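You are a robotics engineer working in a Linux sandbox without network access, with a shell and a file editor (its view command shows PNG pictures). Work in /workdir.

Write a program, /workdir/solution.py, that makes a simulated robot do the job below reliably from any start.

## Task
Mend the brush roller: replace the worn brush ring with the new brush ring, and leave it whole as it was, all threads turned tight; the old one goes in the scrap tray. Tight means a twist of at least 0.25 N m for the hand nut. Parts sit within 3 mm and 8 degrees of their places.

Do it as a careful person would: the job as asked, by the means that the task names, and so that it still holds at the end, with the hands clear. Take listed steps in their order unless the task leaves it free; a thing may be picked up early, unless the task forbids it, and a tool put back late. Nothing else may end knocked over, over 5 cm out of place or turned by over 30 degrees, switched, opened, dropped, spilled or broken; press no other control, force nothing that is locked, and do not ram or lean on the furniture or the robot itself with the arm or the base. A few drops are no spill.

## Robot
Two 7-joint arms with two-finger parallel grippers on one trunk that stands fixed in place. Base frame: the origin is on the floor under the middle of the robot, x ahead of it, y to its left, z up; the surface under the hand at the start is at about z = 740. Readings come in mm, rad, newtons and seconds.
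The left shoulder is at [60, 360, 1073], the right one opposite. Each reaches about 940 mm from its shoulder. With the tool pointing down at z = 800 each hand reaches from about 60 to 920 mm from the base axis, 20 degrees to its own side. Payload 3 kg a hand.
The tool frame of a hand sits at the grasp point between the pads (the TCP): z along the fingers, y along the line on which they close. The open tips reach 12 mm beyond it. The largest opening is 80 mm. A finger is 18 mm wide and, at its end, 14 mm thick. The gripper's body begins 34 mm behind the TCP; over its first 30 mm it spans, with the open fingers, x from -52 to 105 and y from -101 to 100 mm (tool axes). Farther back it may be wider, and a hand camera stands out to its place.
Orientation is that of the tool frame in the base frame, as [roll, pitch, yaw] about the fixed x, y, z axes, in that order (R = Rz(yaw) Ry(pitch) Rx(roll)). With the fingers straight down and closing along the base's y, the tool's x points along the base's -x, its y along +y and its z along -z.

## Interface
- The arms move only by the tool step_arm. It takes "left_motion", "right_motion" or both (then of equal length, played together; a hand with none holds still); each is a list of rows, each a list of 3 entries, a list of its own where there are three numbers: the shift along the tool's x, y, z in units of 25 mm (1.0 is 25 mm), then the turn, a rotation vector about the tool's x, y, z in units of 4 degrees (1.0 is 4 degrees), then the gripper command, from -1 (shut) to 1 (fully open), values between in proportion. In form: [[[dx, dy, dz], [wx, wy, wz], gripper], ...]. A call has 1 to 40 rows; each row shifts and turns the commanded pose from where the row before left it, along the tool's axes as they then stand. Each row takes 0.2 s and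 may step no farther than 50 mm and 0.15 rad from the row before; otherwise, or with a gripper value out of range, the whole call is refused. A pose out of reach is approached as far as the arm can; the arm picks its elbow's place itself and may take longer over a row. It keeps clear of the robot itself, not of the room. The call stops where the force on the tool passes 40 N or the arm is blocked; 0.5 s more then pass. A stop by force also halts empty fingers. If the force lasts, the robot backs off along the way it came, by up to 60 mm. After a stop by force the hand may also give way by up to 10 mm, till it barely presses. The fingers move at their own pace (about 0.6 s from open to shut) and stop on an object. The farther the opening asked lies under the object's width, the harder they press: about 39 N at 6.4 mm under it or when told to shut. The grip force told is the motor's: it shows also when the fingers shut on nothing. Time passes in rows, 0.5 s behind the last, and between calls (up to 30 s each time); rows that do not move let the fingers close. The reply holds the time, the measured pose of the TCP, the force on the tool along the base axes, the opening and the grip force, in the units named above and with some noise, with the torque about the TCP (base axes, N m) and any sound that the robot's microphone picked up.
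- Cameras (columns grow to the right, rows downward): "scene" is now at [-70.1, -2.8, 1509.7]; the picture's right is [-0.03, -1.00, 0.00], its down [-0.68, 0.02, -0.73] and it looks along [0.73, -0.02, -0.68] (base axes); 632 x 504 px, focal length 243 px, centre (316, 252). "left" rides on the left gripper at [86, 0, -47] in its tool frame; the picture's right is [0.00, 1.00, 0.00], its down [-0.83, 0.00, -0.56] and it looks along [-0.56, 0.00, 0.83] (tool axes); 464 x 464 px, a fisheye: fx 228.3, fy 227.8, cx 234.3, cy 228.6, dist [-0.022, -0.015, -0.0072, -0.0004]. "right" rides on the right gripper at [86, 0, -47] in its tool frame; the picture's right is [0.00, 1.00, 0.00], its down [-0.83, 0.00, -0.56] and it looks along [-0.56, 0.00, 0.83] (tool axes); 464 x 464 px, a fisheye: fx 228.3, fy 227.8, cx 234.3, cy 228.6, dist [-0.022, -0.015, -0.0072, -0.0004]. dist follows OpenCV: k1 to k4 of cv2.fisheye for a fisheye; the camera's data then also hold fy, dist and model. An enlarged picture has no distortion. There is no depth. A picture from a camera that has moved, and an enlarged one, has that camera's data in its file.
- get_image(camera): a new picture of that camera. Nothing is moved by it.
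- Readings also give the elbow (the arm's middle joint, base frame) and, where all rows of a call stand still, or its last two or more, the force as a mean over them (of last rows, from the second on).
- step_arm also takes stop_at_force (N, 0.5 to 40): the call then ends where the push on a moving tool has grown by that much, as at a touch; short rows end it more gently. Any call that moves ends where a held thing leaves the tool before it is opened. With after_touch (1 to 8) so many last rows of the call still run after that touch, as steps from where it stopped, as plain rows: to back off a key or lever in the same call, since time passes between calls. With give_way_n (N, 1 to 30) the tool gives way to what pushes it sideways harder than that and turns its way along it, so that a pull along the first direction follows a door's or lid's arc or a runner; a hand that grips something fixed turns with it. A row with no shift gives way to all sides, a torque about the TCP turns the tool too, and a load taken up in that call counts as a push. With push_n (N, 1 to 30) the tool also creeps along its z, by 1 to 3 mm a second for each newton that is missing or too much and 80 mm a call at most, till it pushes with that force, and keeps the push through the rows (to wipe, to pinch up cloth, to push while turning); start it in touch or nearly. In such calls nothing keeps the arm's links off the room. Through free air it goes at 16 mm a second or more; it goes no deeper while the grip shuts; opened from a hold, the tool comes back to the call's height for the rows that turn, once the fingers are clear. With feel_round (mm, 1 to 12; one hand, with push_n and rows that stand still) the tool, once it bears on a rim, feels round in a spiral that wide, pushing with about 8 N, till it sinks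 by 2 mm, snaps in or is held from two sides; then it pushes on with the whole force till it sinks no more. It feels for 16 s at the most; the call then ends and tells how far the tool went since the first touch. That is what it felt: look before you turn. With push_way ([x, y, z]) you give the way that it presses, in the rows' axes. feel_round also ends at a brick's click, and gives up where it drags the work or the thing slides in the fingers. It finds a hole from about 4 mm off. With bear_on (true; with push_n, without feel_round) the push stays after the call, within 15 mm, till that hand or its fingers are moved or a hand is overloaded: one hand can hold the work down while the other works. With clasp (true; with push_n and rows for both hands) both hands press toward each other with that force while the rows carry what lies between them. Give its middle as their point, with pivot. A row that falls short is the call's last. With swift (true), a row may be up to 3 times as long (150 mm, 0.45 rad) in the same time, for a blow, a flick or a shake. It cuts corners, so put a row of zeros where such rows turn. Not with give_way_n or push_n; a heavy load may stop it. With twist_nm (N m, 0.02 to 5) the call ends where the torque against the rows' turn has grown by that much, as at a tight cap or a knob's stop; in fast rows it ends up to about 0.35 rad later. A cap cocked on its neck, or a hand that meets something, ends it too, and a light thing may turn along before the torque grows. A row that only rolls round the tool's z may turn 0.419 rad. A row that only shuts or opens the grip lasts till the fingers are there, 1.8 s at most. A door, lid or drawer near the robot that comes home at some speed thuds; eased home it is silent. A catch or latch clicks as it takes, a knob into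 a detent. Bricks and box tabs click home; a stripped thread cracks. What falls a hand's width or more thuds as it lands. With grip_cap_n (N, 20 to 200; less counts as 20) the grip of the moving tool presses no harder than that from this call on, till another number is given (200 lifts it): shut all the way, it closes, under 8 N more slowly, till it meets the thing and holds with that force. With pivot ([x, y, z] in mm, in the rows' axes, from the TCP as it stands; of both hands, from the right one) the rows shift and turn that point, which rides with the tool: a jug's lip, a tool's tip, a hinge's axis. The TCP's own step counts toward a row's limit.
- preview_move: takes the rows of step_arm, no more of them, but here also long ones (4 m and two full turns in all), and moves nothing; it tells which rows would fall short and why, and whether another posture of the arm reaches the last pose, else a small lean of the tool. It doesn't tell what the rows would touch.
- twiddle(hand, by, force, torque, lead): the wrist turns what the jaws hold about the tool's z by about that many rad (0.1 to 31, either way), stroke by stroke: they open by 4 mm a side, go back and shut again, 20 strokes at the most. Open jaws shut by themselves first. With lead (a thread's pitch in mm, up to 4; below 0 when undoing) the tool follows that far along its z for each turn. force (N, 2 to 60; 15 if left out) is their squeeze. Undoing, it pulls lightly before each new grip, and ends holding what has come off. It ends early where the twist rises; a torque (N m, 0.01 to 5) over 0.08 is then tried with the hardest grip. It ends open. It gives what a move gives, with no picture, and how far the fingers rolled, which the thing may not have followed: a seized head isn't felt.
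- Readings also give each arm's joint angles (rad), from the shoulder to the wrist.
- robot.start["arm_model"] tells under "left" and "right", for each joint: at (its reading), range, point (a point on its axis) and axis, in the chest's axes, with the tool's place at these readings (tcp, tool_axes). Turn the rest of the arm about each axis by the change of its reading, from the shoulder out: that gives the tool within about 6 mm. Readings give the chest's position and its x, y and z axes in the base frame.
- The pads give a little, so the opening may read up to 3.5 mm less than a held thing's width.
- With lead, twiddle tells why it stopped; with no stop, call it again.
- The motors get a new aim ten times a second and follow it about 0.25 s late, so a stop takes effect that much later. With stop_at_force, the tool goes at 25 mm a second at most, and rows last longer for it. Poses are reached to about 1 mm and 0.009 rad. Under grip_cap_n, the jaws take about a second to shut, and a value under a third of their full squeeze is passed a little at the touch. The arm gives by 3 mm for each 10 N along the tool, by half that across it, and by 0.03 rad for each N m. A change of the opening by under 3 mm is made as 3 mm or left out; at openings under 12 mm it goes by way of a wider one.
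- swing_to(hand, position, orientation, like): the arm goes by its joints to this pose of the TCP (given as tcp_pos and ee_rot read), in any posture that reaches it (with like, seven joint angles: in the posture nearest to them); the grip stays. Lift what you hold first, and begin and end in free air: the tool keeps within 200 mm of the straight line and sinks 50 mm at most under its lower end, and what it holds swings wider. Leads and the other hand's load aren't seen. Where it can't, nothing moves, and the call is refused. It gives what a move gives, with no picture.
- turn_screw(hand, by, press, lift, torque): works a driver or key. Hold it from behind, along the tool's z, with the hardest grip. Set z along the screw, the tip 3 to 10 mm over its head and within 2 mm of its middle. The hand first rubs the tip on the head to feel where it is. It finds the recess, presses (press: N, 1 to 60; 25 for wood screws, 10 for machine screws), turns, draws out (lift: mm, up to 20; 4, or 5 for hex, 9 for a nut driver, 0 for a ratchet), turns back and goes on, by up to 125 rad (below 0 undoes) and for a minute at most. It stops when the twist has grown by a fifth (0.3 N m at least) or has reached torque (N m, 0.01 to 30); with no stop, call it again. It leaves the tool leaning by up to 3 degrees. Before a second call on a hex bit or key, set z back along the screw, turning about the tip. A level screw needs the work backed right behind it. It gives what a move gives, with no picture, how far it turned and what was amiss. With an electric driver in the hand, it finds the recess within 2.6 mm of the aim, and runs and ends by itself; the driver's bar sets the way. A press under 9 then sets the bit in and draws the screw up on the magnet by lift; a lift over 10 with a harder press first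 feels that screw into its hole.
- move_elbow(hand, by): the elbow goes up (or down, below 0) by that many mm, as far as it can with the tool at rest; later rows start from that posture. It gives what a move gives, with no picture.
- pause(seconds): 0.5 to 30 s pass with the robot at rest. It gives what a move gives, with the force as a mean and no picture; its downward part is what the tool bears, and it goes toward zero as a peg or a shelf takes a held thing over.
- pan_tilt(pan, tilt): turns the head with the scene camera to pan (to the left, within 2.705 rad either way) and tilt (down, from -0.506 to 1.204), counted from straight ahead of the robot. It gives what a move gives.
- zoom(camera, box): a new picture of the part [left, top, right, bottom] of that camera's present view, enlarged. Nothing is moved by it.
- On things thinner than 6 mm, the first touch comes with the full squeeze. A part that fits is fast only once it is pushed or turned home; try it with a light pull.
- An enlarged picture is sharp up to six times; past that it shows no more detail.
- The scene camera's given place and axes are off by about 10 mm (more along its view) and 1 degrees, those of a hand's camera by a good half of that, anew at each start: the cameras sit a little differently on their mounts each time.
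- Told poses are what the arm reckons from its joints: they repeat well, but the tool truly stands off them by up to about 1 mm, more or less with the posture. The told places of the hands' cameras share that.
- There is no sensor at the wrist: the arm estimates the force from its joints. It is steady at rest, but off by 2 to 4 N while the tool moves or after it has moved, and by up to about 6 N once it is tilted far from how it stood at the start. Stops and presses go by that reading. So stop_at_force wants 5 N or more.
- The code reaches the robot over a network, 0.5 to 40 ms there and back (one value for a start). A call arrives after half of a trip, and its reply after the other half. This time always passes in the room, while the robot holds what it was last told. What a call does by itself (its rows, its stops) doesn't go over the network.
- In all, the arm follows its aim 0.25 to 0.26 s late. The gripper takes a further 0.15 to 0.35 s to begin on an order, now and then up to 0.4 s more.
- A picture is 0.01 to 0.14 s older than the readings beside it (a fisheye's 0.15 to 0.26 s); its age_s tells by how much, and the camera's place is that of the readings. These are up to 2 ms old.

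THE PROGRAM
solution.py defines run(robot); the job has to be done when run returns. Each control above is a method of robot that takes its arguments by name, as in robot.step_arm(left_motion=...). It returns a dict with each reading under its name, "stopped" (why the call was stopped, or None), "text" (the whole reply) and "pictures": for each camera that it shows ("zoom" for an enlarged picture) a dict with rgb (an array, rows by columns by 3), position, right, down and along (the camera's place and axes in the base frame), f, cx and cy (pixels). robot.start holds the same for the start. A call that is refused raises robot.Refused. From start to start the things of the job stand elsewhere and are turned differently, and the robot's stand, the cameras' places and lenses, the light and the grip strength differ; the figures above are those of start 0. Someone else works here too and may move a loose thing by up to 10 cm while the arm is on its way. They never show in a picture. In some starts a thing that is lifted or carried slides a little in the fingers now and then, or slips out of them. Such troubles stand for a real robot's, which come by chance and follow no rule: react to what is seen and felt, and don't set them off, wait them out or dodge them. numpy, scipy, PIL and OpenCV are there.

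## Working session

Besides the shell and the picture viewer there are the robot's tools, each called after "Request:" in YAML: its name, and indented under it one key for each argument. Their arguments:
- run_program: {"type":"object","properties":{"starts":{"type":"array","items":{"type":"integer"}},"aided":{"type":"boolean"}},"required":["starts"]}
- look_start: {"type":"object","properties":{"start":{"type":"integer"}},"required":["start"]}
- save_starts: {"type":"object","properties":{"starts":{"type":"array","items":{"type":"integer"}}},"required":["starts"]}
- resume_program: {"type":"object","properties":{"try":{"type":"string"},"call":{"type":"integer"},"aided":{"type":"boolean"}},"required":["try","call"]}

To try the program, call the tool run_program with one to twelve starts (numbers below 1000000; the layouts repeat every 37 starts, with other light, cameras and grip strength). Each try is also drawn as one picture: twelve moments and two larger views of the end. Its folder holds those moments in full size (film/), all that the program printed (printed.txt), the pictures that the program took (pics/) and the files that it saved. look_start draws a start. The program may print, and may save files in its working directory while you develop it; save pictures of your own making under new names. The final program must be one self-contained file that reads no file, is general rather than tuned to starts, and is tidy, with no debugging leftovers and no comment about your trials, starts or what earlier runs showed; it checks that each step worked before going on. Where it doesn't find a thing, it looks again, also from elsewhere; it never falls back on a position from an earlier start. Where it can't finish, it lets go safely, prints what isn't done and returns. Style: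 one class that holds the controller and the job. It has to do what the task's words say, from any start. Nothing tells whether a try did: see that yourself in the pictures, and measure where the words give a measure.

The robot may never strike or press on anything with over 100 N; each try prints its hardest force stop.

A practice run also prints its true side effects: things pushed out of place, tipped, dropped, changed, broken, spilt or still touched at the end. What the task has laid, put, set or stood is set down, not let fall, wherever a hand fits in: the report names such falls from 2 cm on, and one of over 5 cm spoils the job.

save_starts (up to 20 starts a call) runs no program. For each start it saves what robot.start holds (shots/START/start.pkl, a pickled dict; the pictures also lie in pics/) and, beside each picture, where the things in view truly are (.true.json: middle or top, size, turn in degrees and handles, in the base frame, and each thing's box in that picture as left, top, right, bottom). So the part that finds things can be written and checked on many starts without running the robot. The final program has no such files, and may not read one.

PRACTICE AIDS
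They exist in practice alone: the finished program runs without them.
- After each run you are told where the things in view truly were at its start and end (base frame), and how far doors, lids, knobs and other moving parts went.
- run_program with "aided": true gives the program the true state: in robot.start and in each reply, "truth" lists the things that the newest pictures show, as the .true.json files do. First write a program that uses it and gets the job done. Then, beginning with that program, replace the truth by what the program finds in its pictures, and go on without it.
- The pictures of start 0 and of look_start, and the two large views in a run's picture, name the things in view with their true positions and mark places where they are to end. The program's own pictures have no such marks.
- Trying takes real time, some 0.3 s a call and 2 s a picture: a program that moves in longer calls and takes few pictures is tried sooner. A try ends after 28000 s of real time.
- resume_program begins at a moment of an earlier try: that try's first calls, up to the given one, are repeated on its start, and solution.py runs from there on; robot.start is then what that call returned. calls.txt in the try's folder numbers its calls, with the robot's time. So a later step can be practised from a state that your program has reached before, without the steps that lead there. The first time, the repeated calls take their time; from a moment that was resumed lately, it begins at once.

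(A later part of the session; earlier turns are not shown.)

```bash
            hand = on_bench and self.look_down_on(lookout, TRAVEL)
            for point in self.candidates(hand, name, lookout) if hand else ():
                if all(apart(point, earlier) > 25 for earlier in tried):
                    tried.append(point)
                    if self.examine(name, point):
                        return
        raise Trouble(f"the {name} is nowhere to be seen")

    # ------------------------------------------------------------------ handling parts

    def downward_grips(self, name, place, hands=SIDE):
        """The ways to take a level part from above, the plainest first."""
        for room in (12, 2):
            for lean in (35, 45) if KINDS[name].offset else (0, 20, 35, -20, -35):
                for hand in sorted(hands, key=lambda hand: -SIDE[hand] * place.top[1]):
                    plain = self.plain_heading(hand, lean)
                    square_on = plain + wrap(place.yaw - plain, 60)
                    for turn in sorted(range(-105, 226, 15), key=lambda t: (t % 60 != 0, abs(t))):
                        heading = square_on - turn * SIDE[hand]
                        if self.fits(hand, name, place.top, heading, lean, room=room):
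                            yield hand, heading, lean

    def grasp(self, name, place, hand, heading, lean, tilt=0.0):
        """Comes down on a part and shuts the jaws on it."""
        goal = self.grip_stance(hand, name, place.top, heading, lean, tilt)
        self.set_jaws(hand, self.open_for(name))
        self.travel(raised(goal, 60))
        self.move(goal, STEADY, TOUCH)
        if self.stance(hand).point[2] < goal.point[2] + 3:
            self.set_jaws(hand, 0)
            if abs(self.gap(hand) - KINDS[name].width) < 4:
                self.held[hand] = Hold(name, lean - tilt, place.yaw - heading)
                self.lying.pop(name, None)
                return
            self.set_jaws(hand, self.open_for(name))
        self.rise(hand, goal.point[2] + 60)
        self.lying.pop(name, None)
        self.check_neighbours(place.top)
        self.lose(name, place.top, "was missed by the jaws")

    def pick_up(self, name, hands=SIDE):
        """Takes a level part from above; gives the hand that holds it."""
        for _ in range(3):
            grip = next(self.downward_grips(name, self.lying[name], hands), None)
            if grip is None:
                break
            place = self.inspect(name, *grip)
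            closer = next(self.downward_grips(name, place, [grip[0]]), None)
            if closer:
                self.grasp(name, place, *closer)
                return grip[0]
        raise Trouble(f"the {name} is out of reach")

    def release(self, hand):
        self.set_jaws(hand, self.open_for(self.held.pop(hand).name))

    def set_down(self, top, hand, heading, lean):
        """Carries the held part until its top is at a point and lets go; False if that is taken."""
        name = self.held[hand].name
        goal = self.grip_stance(hand, name, top, heading, lean)
        self.travel(raised(goal, 50))
        if self.move(raised(goal, 10), STEADY, TOUCH):
            self.move(raised(goal, -4), SLOW, TOUCH)
        landed = self.stance(hand).point[2] < goal.point[2] + 12
        if landed:
            self.release(hand)
            self.lying[name] = Place(top)
        self.rise(hand, goal.point[2] + 75)
        if landed:
            self.inspect(name, hand, heading, lean)
        return landed

    def park(self, hand):
        """Lays the held part upright on the bench, where and how it is best taken up again."""
        name, slant, yaw = self.held[hand]
        kind, lean = KINDS[name], float(np.clip(slant, -25, max(55, KINDS[name].lean)))
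        if apart(self.stance(hand).point, self.shaft.top) < 15:
            self.rise(hand, self.bench + STUD_TOP + kind.height + 3, STEADY, 20)
        plain = self.plain_heading(hand, lean)
        heading = plain + wrap(self.shaft.yaw - yaw - plain, kind.period)
        taker, later = (self.tray_grip()[0], 0) if name == "worn ring" else (self.worker, kind.lean)
        for grips in ([(taker, self.plain_heading(taker, later), later)], []):
            for spot in self.free_spots(name, self.shaft.top - [150, 0, 0]):
                if all(self.fits(grip[0], name, spot, *grip[1:]) for grip in [(hand, heading, lean)] + grips):
                    if self.set_down(spot, hand, heading, lean):
                        return
                    self.bare[apart(self.bare, spot) < kind.radius + 70, 2] = 1
                    raise Trouble(f"something is in the way where the {name} was to go")
        raise Trouble(f"there is no room to lay the {name}")

    def stand_up(self, name):
        """Takes a part that lies askew and lays it down level."""
        place, kind = self.lying[name], KINDS[name]
        angle, toward = np.linalg.norm(place.tilt), np.degrees(np.arctan2(place.tilt[0], -place.tilt[1]))
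        slants = (35, 45) if kind.offset else sorted(range(-30, 81 if kind.radius < 30 else 61, 10), key=abs)
        for room, slant, hand, sign in product((12, 2), slants, (self.worker, other(self.worker)), (1, -1)):
            heading = -245 * SIDE[hand] + wrap(toward + 90 - 90 * sign + 245 * SIDE[hand], 360)
            grip = (heading, sign * angle + slant, sign * angle)
            if -40 < grip[1] < 75 and self.fits(hand, name, place.top, *grip, room):
                self.use(hand)
                self.grasp(name, place, hand, *grip)
                return self.park(hand)
        if angle > 25:
            raise Trouble(f"the {name} lies where it cannot be gripped")
        self.lying[name] = Place(place.top, place.yaw)
        self.park(self.pick_up(name))

    def meeting(self, giver, taken):
        """The stances in which a hand offers its part with a level axis and the other takes it."""
        given, slant, _ = self.held[giver]
        taker, end = other(giver), np.array([0, SIDE[giver] * KINDS[taken].height / 2, 0])
        spots = list(islice(self.free_spots(taken, np.array([480.0, 0.0])), 0, 80, 4))
        for height, spot in product((150, 200, TRAVEL), spots):
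            middle = np.r_[spot[:2], self.bench + height]
            offer = self.grip_stance(giver, given, middle + end, -270 * SIDE[giver], slant - 90, -90)
            take = self.grip_stance(taker, taken, middle - end, -90 * SIDE[taker], 90, 90)
            if all(self.can_take(drawn_back(stance, back)) for stance in (offer, take) for back in (0, 80)):
                return offer, take
        raise Trouble(f"there is no room to turn the {taken} over")

    def turn_over(self, given, taken):
        """Passes a part from one hand to the other, which lays it down the other way up."""
        giver = self.pick_up(given)
        taker = other(giver)
        offer, take = self.meeting(giver, taken)
        self.travel(offer)
        self.set_jaws(taker, self.open_for(taken))
        self.travel(drawn_back(take, 80))
        if self.move(take, STEADY, TOUCH):
            self.set_jaws(taker, 0)
        keeper = taker if abs(self.gap(taker) - KINDS[taken].width) < 4 else giver
        if keeper == taker:
            self.release(giver)
            self.held[taker] = Hold(taken, 0.0, 0.0)
        else:
            self.set_jaws(taker, 80)
        leaver = self.stance(other(keeper))
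        self.go(leaver._replace(point=leaver.point + [0, 90 * SIDE[leaver.hand], 0]), STEADY)
        self.retire(leaver.hand)
        self.park(keeper)

    def recover(self):
        """Empties the hands, finds what has gone astray and sets it the right way up."""
        for hand in list(self.held):
            self.park(hand)
        for _ in range(12):
            askew = [name for name, place in self.lying.items() if np.linalg.norm(place.tilt) > 6]
            upturned = [name for name in self.lying if name.startswith(UPTURNED)]
            if self.lost:
                name, near = next(iter(self.lost.items()))
                for hand in SIDE:
                    self.rise(hand, min(self.stance(hand).point[2] + 30, self.bench + TRAVEL), STEADY, 15)
                    self.set_jaws(hand, 80)
                if name != self.topmost or apart(near, self.shaft.top) > 90 or not self.find_on_shaft(name):
                    self.search(name, near)
                del self.lost[name]
            elif askew:
                self.stand_up(askew[0])
            elif upturned:
                self.turn_over(upturned[0], upturned[0].removeprefix(UPTURNED))
            else:
                return
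        raise Trouble("the parts on the bench cannot be put in order")

    def attempt(self, step, *arguments):
        """Repeats a step until it works; each step can begin from wherever its part is."""
        for left in reversed(range(TRIES)):
            try:
                self.recover()
                return step(*arguments)
            except Trouble as trouble:
                if not left:
                    raise
                print("trying again:", trouble)

    # ------------------------------------------------------------------ steps of the job

    def twiddle(self, until, **options):
        """Turns the nut stroke by stroke; True once the robot gives the awaited reason to stop."""
        hand = self.worker
        for _ in range(4):
            self.reading = self.robot.twiddle(hand=hand, force=30, **options)
            self.aim[hand] = self.measured_pose(hand)
            self.opening[hand] = 0.0 if self.reading[hand + "_finger_force"] > 5 else self.gap(hand)
            if until in (self.reading["stopped"] or ""):
                return True
        return False

    def unscrew(self, place):
        hand, name = self.worker, "hand nut"
        if self.nut_axis is None:
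            self.nut_axis = place.top[:2]
        heading = self.over_shaft(name).heading + wrap(place.yaw, 60)
        self.set_jaws(hand, self.open_for(name))
        self.go(self.grip_stance(hand, name, place.top, heading, 0), STEADY, TOUCH)
        if not self.twiddle("come off", by=-31, lead=-PITCH):
            raise Trouble("the hand nut does not come off")
        self.set_jaws(hand, 0)
        self.held[hand] = Hold(name, 0.0, 0.0)

    def work_on(self, name):
        self.topmost, self.stack = name, self.seat(name)[2] - self.bench

    def take_off(self, name):
        """Takes the topmost part off the shaft and lays it on the bench."""
        self.work_on(name)
        if name in self.lying:
            return
        place = self.find_on_shaft(name)
        if place is None:
            self.lose(name, self.shaft.top, "is not seen on the roller")
        if abs(place.top[2] - self.seat(name)[2]) < 3.5:
            place = self.sight(self.worker, name, self.seat(name)) or place
        if name == "hand nut":
            self.unscrew(place)
        else:
            self.grasp(name, place._replace(yaw=self.shaft.yaw), self.worker, *self.over_shaft(name)[2:])
        self.park(self.worker)

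    def measure_shaft(self):
        self.use(self.worker)
        self.travel(self.over_shaft("shaft", STUD_TOP + 25))
        place = self.sight(self.worker, "shaft", self.shaft.top, 8)
        if place is None:
            raise Trouble("the shaft's tip is not seen")
        self.shaft = place

    def tray_grip(self, hands=SIDE):
        for grip in self.downward_grips("worn ring", Place(self.tray.top + up(RING_HEIGHT)), hands):
            return grip
        raise Trouble("no hand reaches the scrap tray")

    def look_for_tray(self, hand, heading, lean):
        """Finds the tray anew with a hand's camera, or else with the head's."""
        behind = self.tray.top - 50 * spin(heading)[:, 0]
        stance = Stance(hand, np.r_[behind[:2], self.bench + TRAVEL], heading, lean)
        self.travel(stance if self.can_take(stance) else at_height(stance._replace(point=self.tray.top),
                                                                   self.bench + TRAVEL))
        tray = self.find_tray(self.snap(hand), self.tray.top, 280)
        if tray is None:
            self.retire(hand)
            tray = self.find_tray(self.snap("scene"), self.tray.top, 400)
        if tray is None:
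            raise Trouble("the scrap tray is not seen")
        self.tray = tray

    def scrap(self):
        """Lays the worn ring in the scrap tray."""
        name = "worn ring"
        hand, heading, lean = self.tray_grip()
        if not any(self.downward_grips(name, self.lying[name], [hand])):
            self.park(self.pick_up(name))
        self.pick_up(name, [hand])
        lean = self.held[hand].slant
        self.look_for_tray(hand, heading, lean)
        top = self.tray.top + up(RING_HEIGHT)
        headings = [heading - turn * SIDE[hand] for turn in sorted(range(-90, 181, 15), key=abs)]
        heading = next((h for h in headings if self.fits(hand, name, top, h, lean, room=6)), None)
        if heading is None or not self.set_down(top, hand, heading, lean):
            raise Trouble("the worn ring does not go into the scrap tray")
        self.look_for_tray(hand, heading, lean)
        inside = (self.lying[name].top - self.tray.top) @ spin(self.tray.yaw)
        if np.abs(inside[:2]).max() > min(TRAY[:2]) / 2 - 30:
            raise Trouble("the worn ring is not in the scrap tray")

    def grip_heading(self, name):
        """A heading for taking a loose part so that it will fit the shaft; None if there is none."""
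        kind, place = KINDS[name], self.lying[name]
        first = self.over_shaft(name).heading + wrap(place.yaw - self.shaft.yaw, kind.period)
        for turn in (0, 60, -60, 120) if kind.period else (0, 20, -20, 45, 70):
            heading = first - turn * SIDE[self.worker]
            if self.fits(self.worker, name, place.top, heading, kind.lean):
                return heading
        return None

    def take_up(self, name):
        """Takes a loose part in the grip with which it goes on the shaft."""
        hand, lean = self.worker, KINDS[name].lean
        for _ in range(4):
            heading = self.grip_heading(name)
            if heading is None:
                self.park(self.pick_up(name))
                continue
            place = self.inspect(name, hand, heading, lean)
            heading = self.grip_heading(name)
            if heading is not None:
                return self.grasp(name, place, hand, heading, lean)
        raise Trouble(f"the {name} cannot be taken up")

    def line_up(self, name):
        """Brings the held part over the shaft's tip; gives the stance in which it will be seated."""
        hand, kind = self.worker, KINDS[name]
        self.travel(self.over_shaft(name))
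        now = self.stance(hand)
        bite = self.grip_stance(hand, name, np.zeros(3), now.heading, now.lean).point
        place = self.sight(hand, name, now.point - bite, 10, "xyzwt")
        if place is None or np.linalg.norm(place.tilt) > 4:
            raise Trouble(f"the {name} has shifted in the fingers")
        position, axes = self.measured_pose(hand)
        offset = position + GRIP_AHEAD * axes[:, 2] - place.top
        turn = wrap(self.shaft.yaw - place.yaw, kind.period)
        seat = self.seat(name) if kind.lean else np.r_[self.nut_axis, self.seat(name)[2]]
        goal = now._replace(point=seat + spin(turn) @ offset, heading=now.heading + turn)
        self.go(at_height(goal, self.bench + STUD_TOP + kind.height + 8))
        return goal

    def slide_on(self, name):
        """Lowers the held part down the shaft and lets go of it on its seat."""
        hand, tip = self.worker, self.bench + STUD_TOP + KINDS[name].height
        for _ in range(2):
            goal = self.line_up(name)
            entered = at_height(goal, max(tip - 36, goal.point[2] + 5))
            if self.move(entered, SLOW, TOUCH) and self.move(raised(goal, 5), STEADY, TOUCH):
                self.move(raised(goal, -3), SLOW, TOUCH)
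            if self.stance(hand).point[2] < goal.point[2] + 5:
                return self.release(hand)
            self.rise(hand, tip + 3, STEADY, 20)
        self.measure_shaft_later = True
        raise Trouble(f"the {name} does not go down the shaft")

    def screw_on(self):
        """Sets the held nut on the stud and turns it until it is tight."""
        hand, goal = self.worker, self.line_up("hand nut")
        self.move(raised(goal, 5), SLOW, 6)
        if self.stance(hand).point[2] > goal.point[2] + 13:
            self.hold_still(hand, 3, push_n=8, feel_round=4)
            self.aim[hand] = self.measured_pose(hand)
            self.check_hold(hand)
        if self.stance(hand).point[2] > goal.point[2] + 13:
            raise Trouble("the hand nut does not find the stud")
        del self.held[hand]
        if not self.twiddle("torque", by=31, lead=PITCH, torque=NUT_TORQUE):
            raise Trouble("the hand nut does not get tight")

    def put_on(self, name):
        """Takes a loose part and fits it in its place on the roller."""
        self.work_on(name)
        if name not in self.lying:
            if name != "hand nut" and self.is_seated(name):
                return
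            self.take_off(name)
        self.take_up(name)
        if name == "hand nut":
            self.screw_on()
        else:
            self.slide_on(name)
        if not self.is_seated(name):
            raise Trouble(f"the {name} is not seen in its place")

    def let_go(self):
        """Leaves nothing in the hands and takes them out of the way."""
        for hand in list(self.held):
            with suppress(Trouble, self.robot.Refused):
                self.park(hand)
        for hand in SIDE:
            with suppress(Trouble, self.robot.Refused):
                if hand in self.held:
                    self.move(at_height(self.stance(hand), self.bench + 8), STEADY, TOUCH)
                    self.release(hand)
            with suppress(Trouble, self.robot.Refused):
                self.set_jaws(hand, 80)
                self.retire(hand)

    def run(self):
        steps = [("find the roller, the new ring and the tray", self.get_bearings)]
        steps += [(f"take off the {name}", self.take_off, name) for name in STACK]
        steps += [("measure the shaft", self.measure_shaft), ("scrap the worn ring", self.scrap)]
        steps += [(f"put on the {name}", self.put_on, name) for name in ["new ring"] + STACK[-2::-1]]
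        try:
            while steps:
                self.attempt(*steps[0][1:])
                steps.pop(0)
            print("done: the roller has its new ring and the worn one is in the scrap tray")
        except (Trouble, self.robot.Refused) as trouble:
            print(f"stopped, as {trouble}; not done:", ", ".join(step[0] for step in steps))
        finally:
            self.let_go()


''')
e.rep("        self.measure_shaft_later = True\n","")
e.rep('STACK = ["sprocket"','STACK = ["hand nut", "sprocket"')
e.rep("from collections import namedtuple\n","from collections import namedtuple\nfrom contextlib import suppress\nfrom itertools import islice, product\n")
e.rep("TOUCH = 8.0 ","TRIES = 8\nTOUCH = 8.0 ")
e.rep("self.bare = self.worker = None","self.bare = self.worker = self.topmost = None")
e.rep('''        self.opening[hand] = float(np.clip(opening, 0, 80))
        self.hold_still(hand, 3)''','''        if opening != self.opening[hand] or not opening:
            self.opening[hand] = float(opening)
            self.hold_still(hand, 3)''')
e.rep("rim = square(np.zeros(3), 0, 1)[0] + [spin(angle)[:, 0] for angle in range(0, 360, 15)]","rim = np.array([spin(angle)[:, 0] for angle in range(0, 360, 15)])")
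e.save()
w=Ed('dev/wrap.py')
w.cut('for _n in LOGGED','    if hasattr(BrushRollerJob, _n)','''for _n in "calibrate sight grasp set_down take_off scrap put_on inspect measure_shaft survey search find_on_shaft unscrew screw_on slide_on line_up turn_over meeting stand_up fit_solid examine candidates park pick_up look_for_tray check_neighbours get_bearings".split():
''')
w.rep('''if name in ("calibrate",): log(''','''if name in ("calibrate",) and r is not None: log(''')
w.cut('        if name in ("meeting_place"','        if name in ("search"','''        if name in ("meeting", "fit_solid", "examine", "candidates"): log("      ->", r, f"cpu {time.process_time() - t0:.1f}")
        if name == "look_for_tray": log("      ->", self.tray, [(t["top"], t["yaw"]) for t in self.robot.truth or [] if t["name"] == "scrap tray" and "top" in t])
''')
w.rep('if name in ("search", "find_on_shaft"): log(','if name in ("search", "find_on_shaft", "examine"): log(')
w.rep("if not isinstance(x, (View, Place))]","if not isinstance(x, (View, Place, list))]")
w.rep('''    for x in ("shaft", "tray"): state[x] = tuple(state[x])
''','''    for x in ("shaft", "tray"): state[x] = tuple(state[x] or ())
''')
w.rep('step.__name__ != "calibrate"','step.__name__ != "get_bearings"')
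w.save()
EOF
dev/mk.sh; python3 -m pyflakes dev/job.py; wc -l dev/job.py; python3 dev/t_coarse.py 2>&1 | head -5
```

```text
1303 dev/job.py
0 roller [9. 0.] 0.90 ring [-1. -3.] 0.81 tray [22. -5.] 1.19 3 0.7s
1 roller [13. -4.] 0.88 ring [-3. -1.] 0.84 tray [ 17. -11.] 1.21 2 0.7s
2 roller [ 9. 28.] 0.94 ring [-6.  3.] 0.90 tray [ 6. -7.] 1.21 2 0.7s
3 roller [21.  0.] 0.93 ring [-2.  2.] 1.10 tray [ 13. -25.] 1.10 -3 0.7s
4 roller [-17.  10.] 0.98 ring [-1.  2.] 1.07 tray [ 4. -1.] 1.27 -4 0.7s
python3.13: No module named pyflakes
```

Request:
run_program:
  starts: [0,1]
  aided: true

```text
start 0: the program ran to its end; ended at 1056 s after 368 calls; force stops 0; side effects: none; picture: runs/022_start0/film.png
truly, at the start (base frame, mm): brush ring middle [647.0, 40.0, 790.0], turned -90.0 degrees; brush ring middle [732.0, 191.0, 756.0], turned 142.0 degrees; brush ring middle [647.0, 40.0, 878.0], turned -90.0 degrees; end disc middle [647.0, 40.0, 902.0], turned -90.0 degrees; sprocket middle [647.0, 40.0, 920.0], turned -90.0 degrees; hand nut middle [647.0, 40.0, 941.0], turned -90.0 degrees; worn brush ring middle [647.0, 40.0, 834.0], turned -90.0 degrees; scrap tray top [665.0, -179.0, 744.0], turned -111.0 degrees; soft finger middle [666.0, 508.0, 797.0], turned -90.0 degrees; scrap tray middle [665.0, -179.0, 757.0], turned -111.0 degrees
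truly, at the end (base frame, mm): brush ring middle [647.0, 40.0, 790.0], turned -90.0 degrees; brush ring middle [647.0, 40.0, 834.0], turned 150.0 degrees; brush ring middle [647.0, 40.0, 878.0], turned -90.0 degrees; end disc middle [648.0, 40.0, 902.0], turned -90.0 degrees; sprocket middle [647.0, 40.0, 920.0], turned -90.0 degrees; hand nut middle [647.0, 40.0, 941.0], turned -137.0 degrees; worn brush ring middle [665.0, -179.0, 760.0], turned -90.0 degrees; scrap tray top [665.0, -179.0, 744.0], turned -111.0 degrees; air elbow middle [571.0, 532.0, 764.0], turned -90.0 degrees; air elbow middle [571.0, 580.0, 764.0], turned -90.0 degrees; soft finger middle [666.0, 508.0, 797.0], turned -90.0 degrees; soft finger middle [666.0, 566.0, 797.0], turned -90.0 degrees
truly, parts that move: way bar (green end pushed in: it drives in; red: o slides from -5 (shut) to 5 (open) mm: 5 at the start, 5 to 5 on the way, 5 at the end
trying again: the hand nut was missed by the jaws
done: the roller has its new ring and the worn one is in the scrap tray
END 368 calls, clock 1056.2 cpu 26

start 1: the program ran to its end; ended at 389 s after 110 calls; force stops 0; side effects: none; picture: runs/022_start1/film.png
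truly, at the start (base frame, mm): brush ring middle [647.0, 140.0, 790.0], turned -90.0 degrees; brush ring middle [702.0, 301.0, 756.0], turned -113.0 degrees; brush ring middle [647.0, 140.0, 878.0], turned -90.0 degrees; end disc middle [647.0, 140.0, 902.0], turned -90.0 degrees; sprocket middle [647.0, 140.0, 920.0], turned -90.0 degrees; hand nut middle [647.0, 140.0, 941.0], turned -90.0 degrees; worn brush ring middle [647.0, 140.0, 834.0], turned -90.0 degrees; scrap tray top [774.0, -137.0, 744.0], turned -92.0 degrees
truly, at the end (base frame, mm): brush ring middle [647.0, 140.0, 790.0], turned -90.0 degrees; spacer middle [647.0, 140.0, 812.0], turned -90.0 degrees; brush ring middle [702.0, 301.0, 756.0], turned -113.0 degrees; spacer middle [647.0, 140.0, 856.0], turned -90.0 degrees; brush ring middle [647.0, 140.0, 878.0], turned -90.0 degrees; end disc middle [487.0, 20.0, 748.0], turned -90.0 degrees; sprocket middle [466.0, 221.0, 750.0], turned -90.0 degrees; hand nut middle [446.0, 140.0, 751.0], turned -93.0 degrees; worn brush ring middle [647.0, 140.0, 834.0], turned -90.0 degrees; scrap tray top [774.0, -137.0, 744.0], turned -92.0 degrees
trying again: the top ring slipped out of the fingers
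trying again: the left hand could not get to [646. 140. 946.]
trying again: the left hand could not get to [646. 140. 947.]
trying again: the left hand could not get to [646. 140. 947.]
trying again: the left hand could not get to [646. 140. 947.]
, line 265, in go
    raise Trouble(f"the {goal.hand} hand could not get to {goal.point.round()}")
          ~~~~~~~^^^^^^^^^^^^^^^^^^^^^^^^^^^^^^^^^^^^^^^^^^^^^^^^^^^^^^^^^^^^^^^
  File "solution.py", line 1405, in _count
    if _seen[text] > (1 if "nut is not seen in its place" in text else 3): raise KeyboardInterrupt(text)
                                                                           ^^^^^^^^^^^^^^^^^^^^^^^^^^^^^
KeyboardInterrupt: the left hand could not get to [646. 140. 947.]

END 110 calls, clock 389.1 cpu 9
```

```bash
cd /workdir && ls && ls runs | tail -30 && wc -l dev/job.py && tail -40 runs/022_start1/log.txt
```

```text
dev
m1.png
mont.py
pics
runs
shots
solution.py
start0
v.png
002_start1
004_start0
005_start0
006_start0
007_start0
008_start0
009_start0
010_start0
011_start0
012_start0
013_start0
014_start0
015_start1
015_start2
015_start20
015_start3
015_start34
015_start4
016_start20
017_start1
017_start2
017_start20
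017_start3
018_start0
019_start0
020_start0
021_start0
022_start0
022_start1
1303 dev/job.py
      -> [485.9  19.  756.9] yaw 0.0 tilt [0. 0.] score 0.71 ERR [-1.1 -1.   0.9] yawerr 0.0 truetilt 0 cpu 0.2
STATE 87 take_off ('top ring',)
[87 t=352] take_off top ring
[87 t=352] find_on_shaft top ring
[89 t=357] sight left top ring [646.2 139.8 894.9] 6 xyzw
      -> [645.9 139.5 894.3] yaw 0.3 tilt [0. 0.] score 0.79 ERR [-1.1 -0.5  0.3] yawerr 0.3 truetilt 0 cpu 0.3
      truth: [('brush ring', [647.0, 140.0, 790.0], 0), ('brush ring', [702.0, 301.0, 756.0], 0), ('brush ring', [647.0, 140.0, 878.0], 0)]
[90 t=357] sight left top ring [646.2 139.8 894.9]
      -> [645.9 139.6 894.9] yaw -0.1 tilt [0. 0.] score 0.79 ERR [-1.1 -0.4  0.9] yawerr -0.1 truetilt 0 cpu 0.3
[91 t=357] grasp top ring left -90.0 55
      gap [41.3, 80.0]
[96 t=367] park left
   SLIP at [646.1, 143.3, 918.7] [399.9, -449.4, 1144.0] 31.3 80.0
   [97 t=368] step_arm stopped: stopped in row 5 (left hand): the held thing left the tool; the commanded pose is now the measured one
      park TROUBLE the top ring slipped out of the fingers
      take_off TROUBLE the top ring slipped out of the fingers
PRINT trying again: the top ring slipped out of the fingers
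   [98 t=369] step_arm stopped: stopped in row 3 (left hand): the force on the tool changed by as much as was asked; the commanded pose now lies on the row's line, as far along as the tool got
   [99 t=370] step_arm stopped: stopped in row 3 (left hand): the force on the tool changed by as much as was asked; the commanded pose now lies on the row's line, as far along as the tool got
PRINT trying again: the left hand could not get to [646. 140. 946.]
   [100 t=372] step_arm stopped: stopped in row 3 (left hand): the force on the tool changed by as much as was asked; the commanded pose now lies on the row's line, as far along as the tool got
   [101 t=373] step_arm stopped: stopped in row 3 (left hand): the force on the tool changed by as much as was asked; the commanded pose now lies on the row's line, as far along as the tool got
PRINT trying again: the left hand could not get to [646. 140. 947.]
   [102 t=374] step_arm stopped: stopped in row 3 (left hand): the force on the tool changed by as much as was asked; the commanded pose now lies on the row's line, as far along as the tool got
   [103 t=375] step_arm stopped: stopped in row 3 (left hand): the force on the tool changed by as much as was asked; the commanded pose now lies on the row's line, as far along as the tool got
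PRINT trying again: the left hand could not get to [646. 140. 947.]
   [104 t=376] step_arm stopped: stopped in row 3 (left hand): the force on the tool changed by as much as was asked; the commanded pose now lies on the row's line, as far along as the tool got
   [105 t=377] step_arm stopped: stopped in row 3 (left hand): the force on the tool changed by as much as was asked; the commanded pose now lies on the row's line, as far along as the tool got
PRINT trying again: the left hand could not get to [646. 140. 947.]
   [106 t=378] step_arm stopped: stopped in row 3 (left hand): the force on the tool changed by as much as was asked; the commanded pose now lies on the row's line, as far along as the tool got
   [107 t=380] step_arm stopped: stopped in row 3 (left hand): the force on the tool changed by as much as was asked; the commanded pose now lies on the row's line, as far along as the tool got
PRINT , line 265, in go
    raise Trouble(f"the {goal.hand} hand could not get to {goal.point.round()}")
          ~~~~~~~^^^^^^^^^^^^^^^^^^^^^^^^^^^^^^^^^^^^^^^^^^^^^^^^^^^^^^^^^^^^^^^
  File "solution.py", line 1405, in _count
    if _seen[text] > (1 if "nut is not seen in its place" in text else 3): raise KeyboardInterrupt(text)
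                                                                           ^^^^^^^^^^^^^^^^^^^^^^^^^^^^^
KeyboardInterrupt: the left hand could not get to [646. 140. 947.]

PRINT END 110 calls, clock 389.1 cpu 9
```

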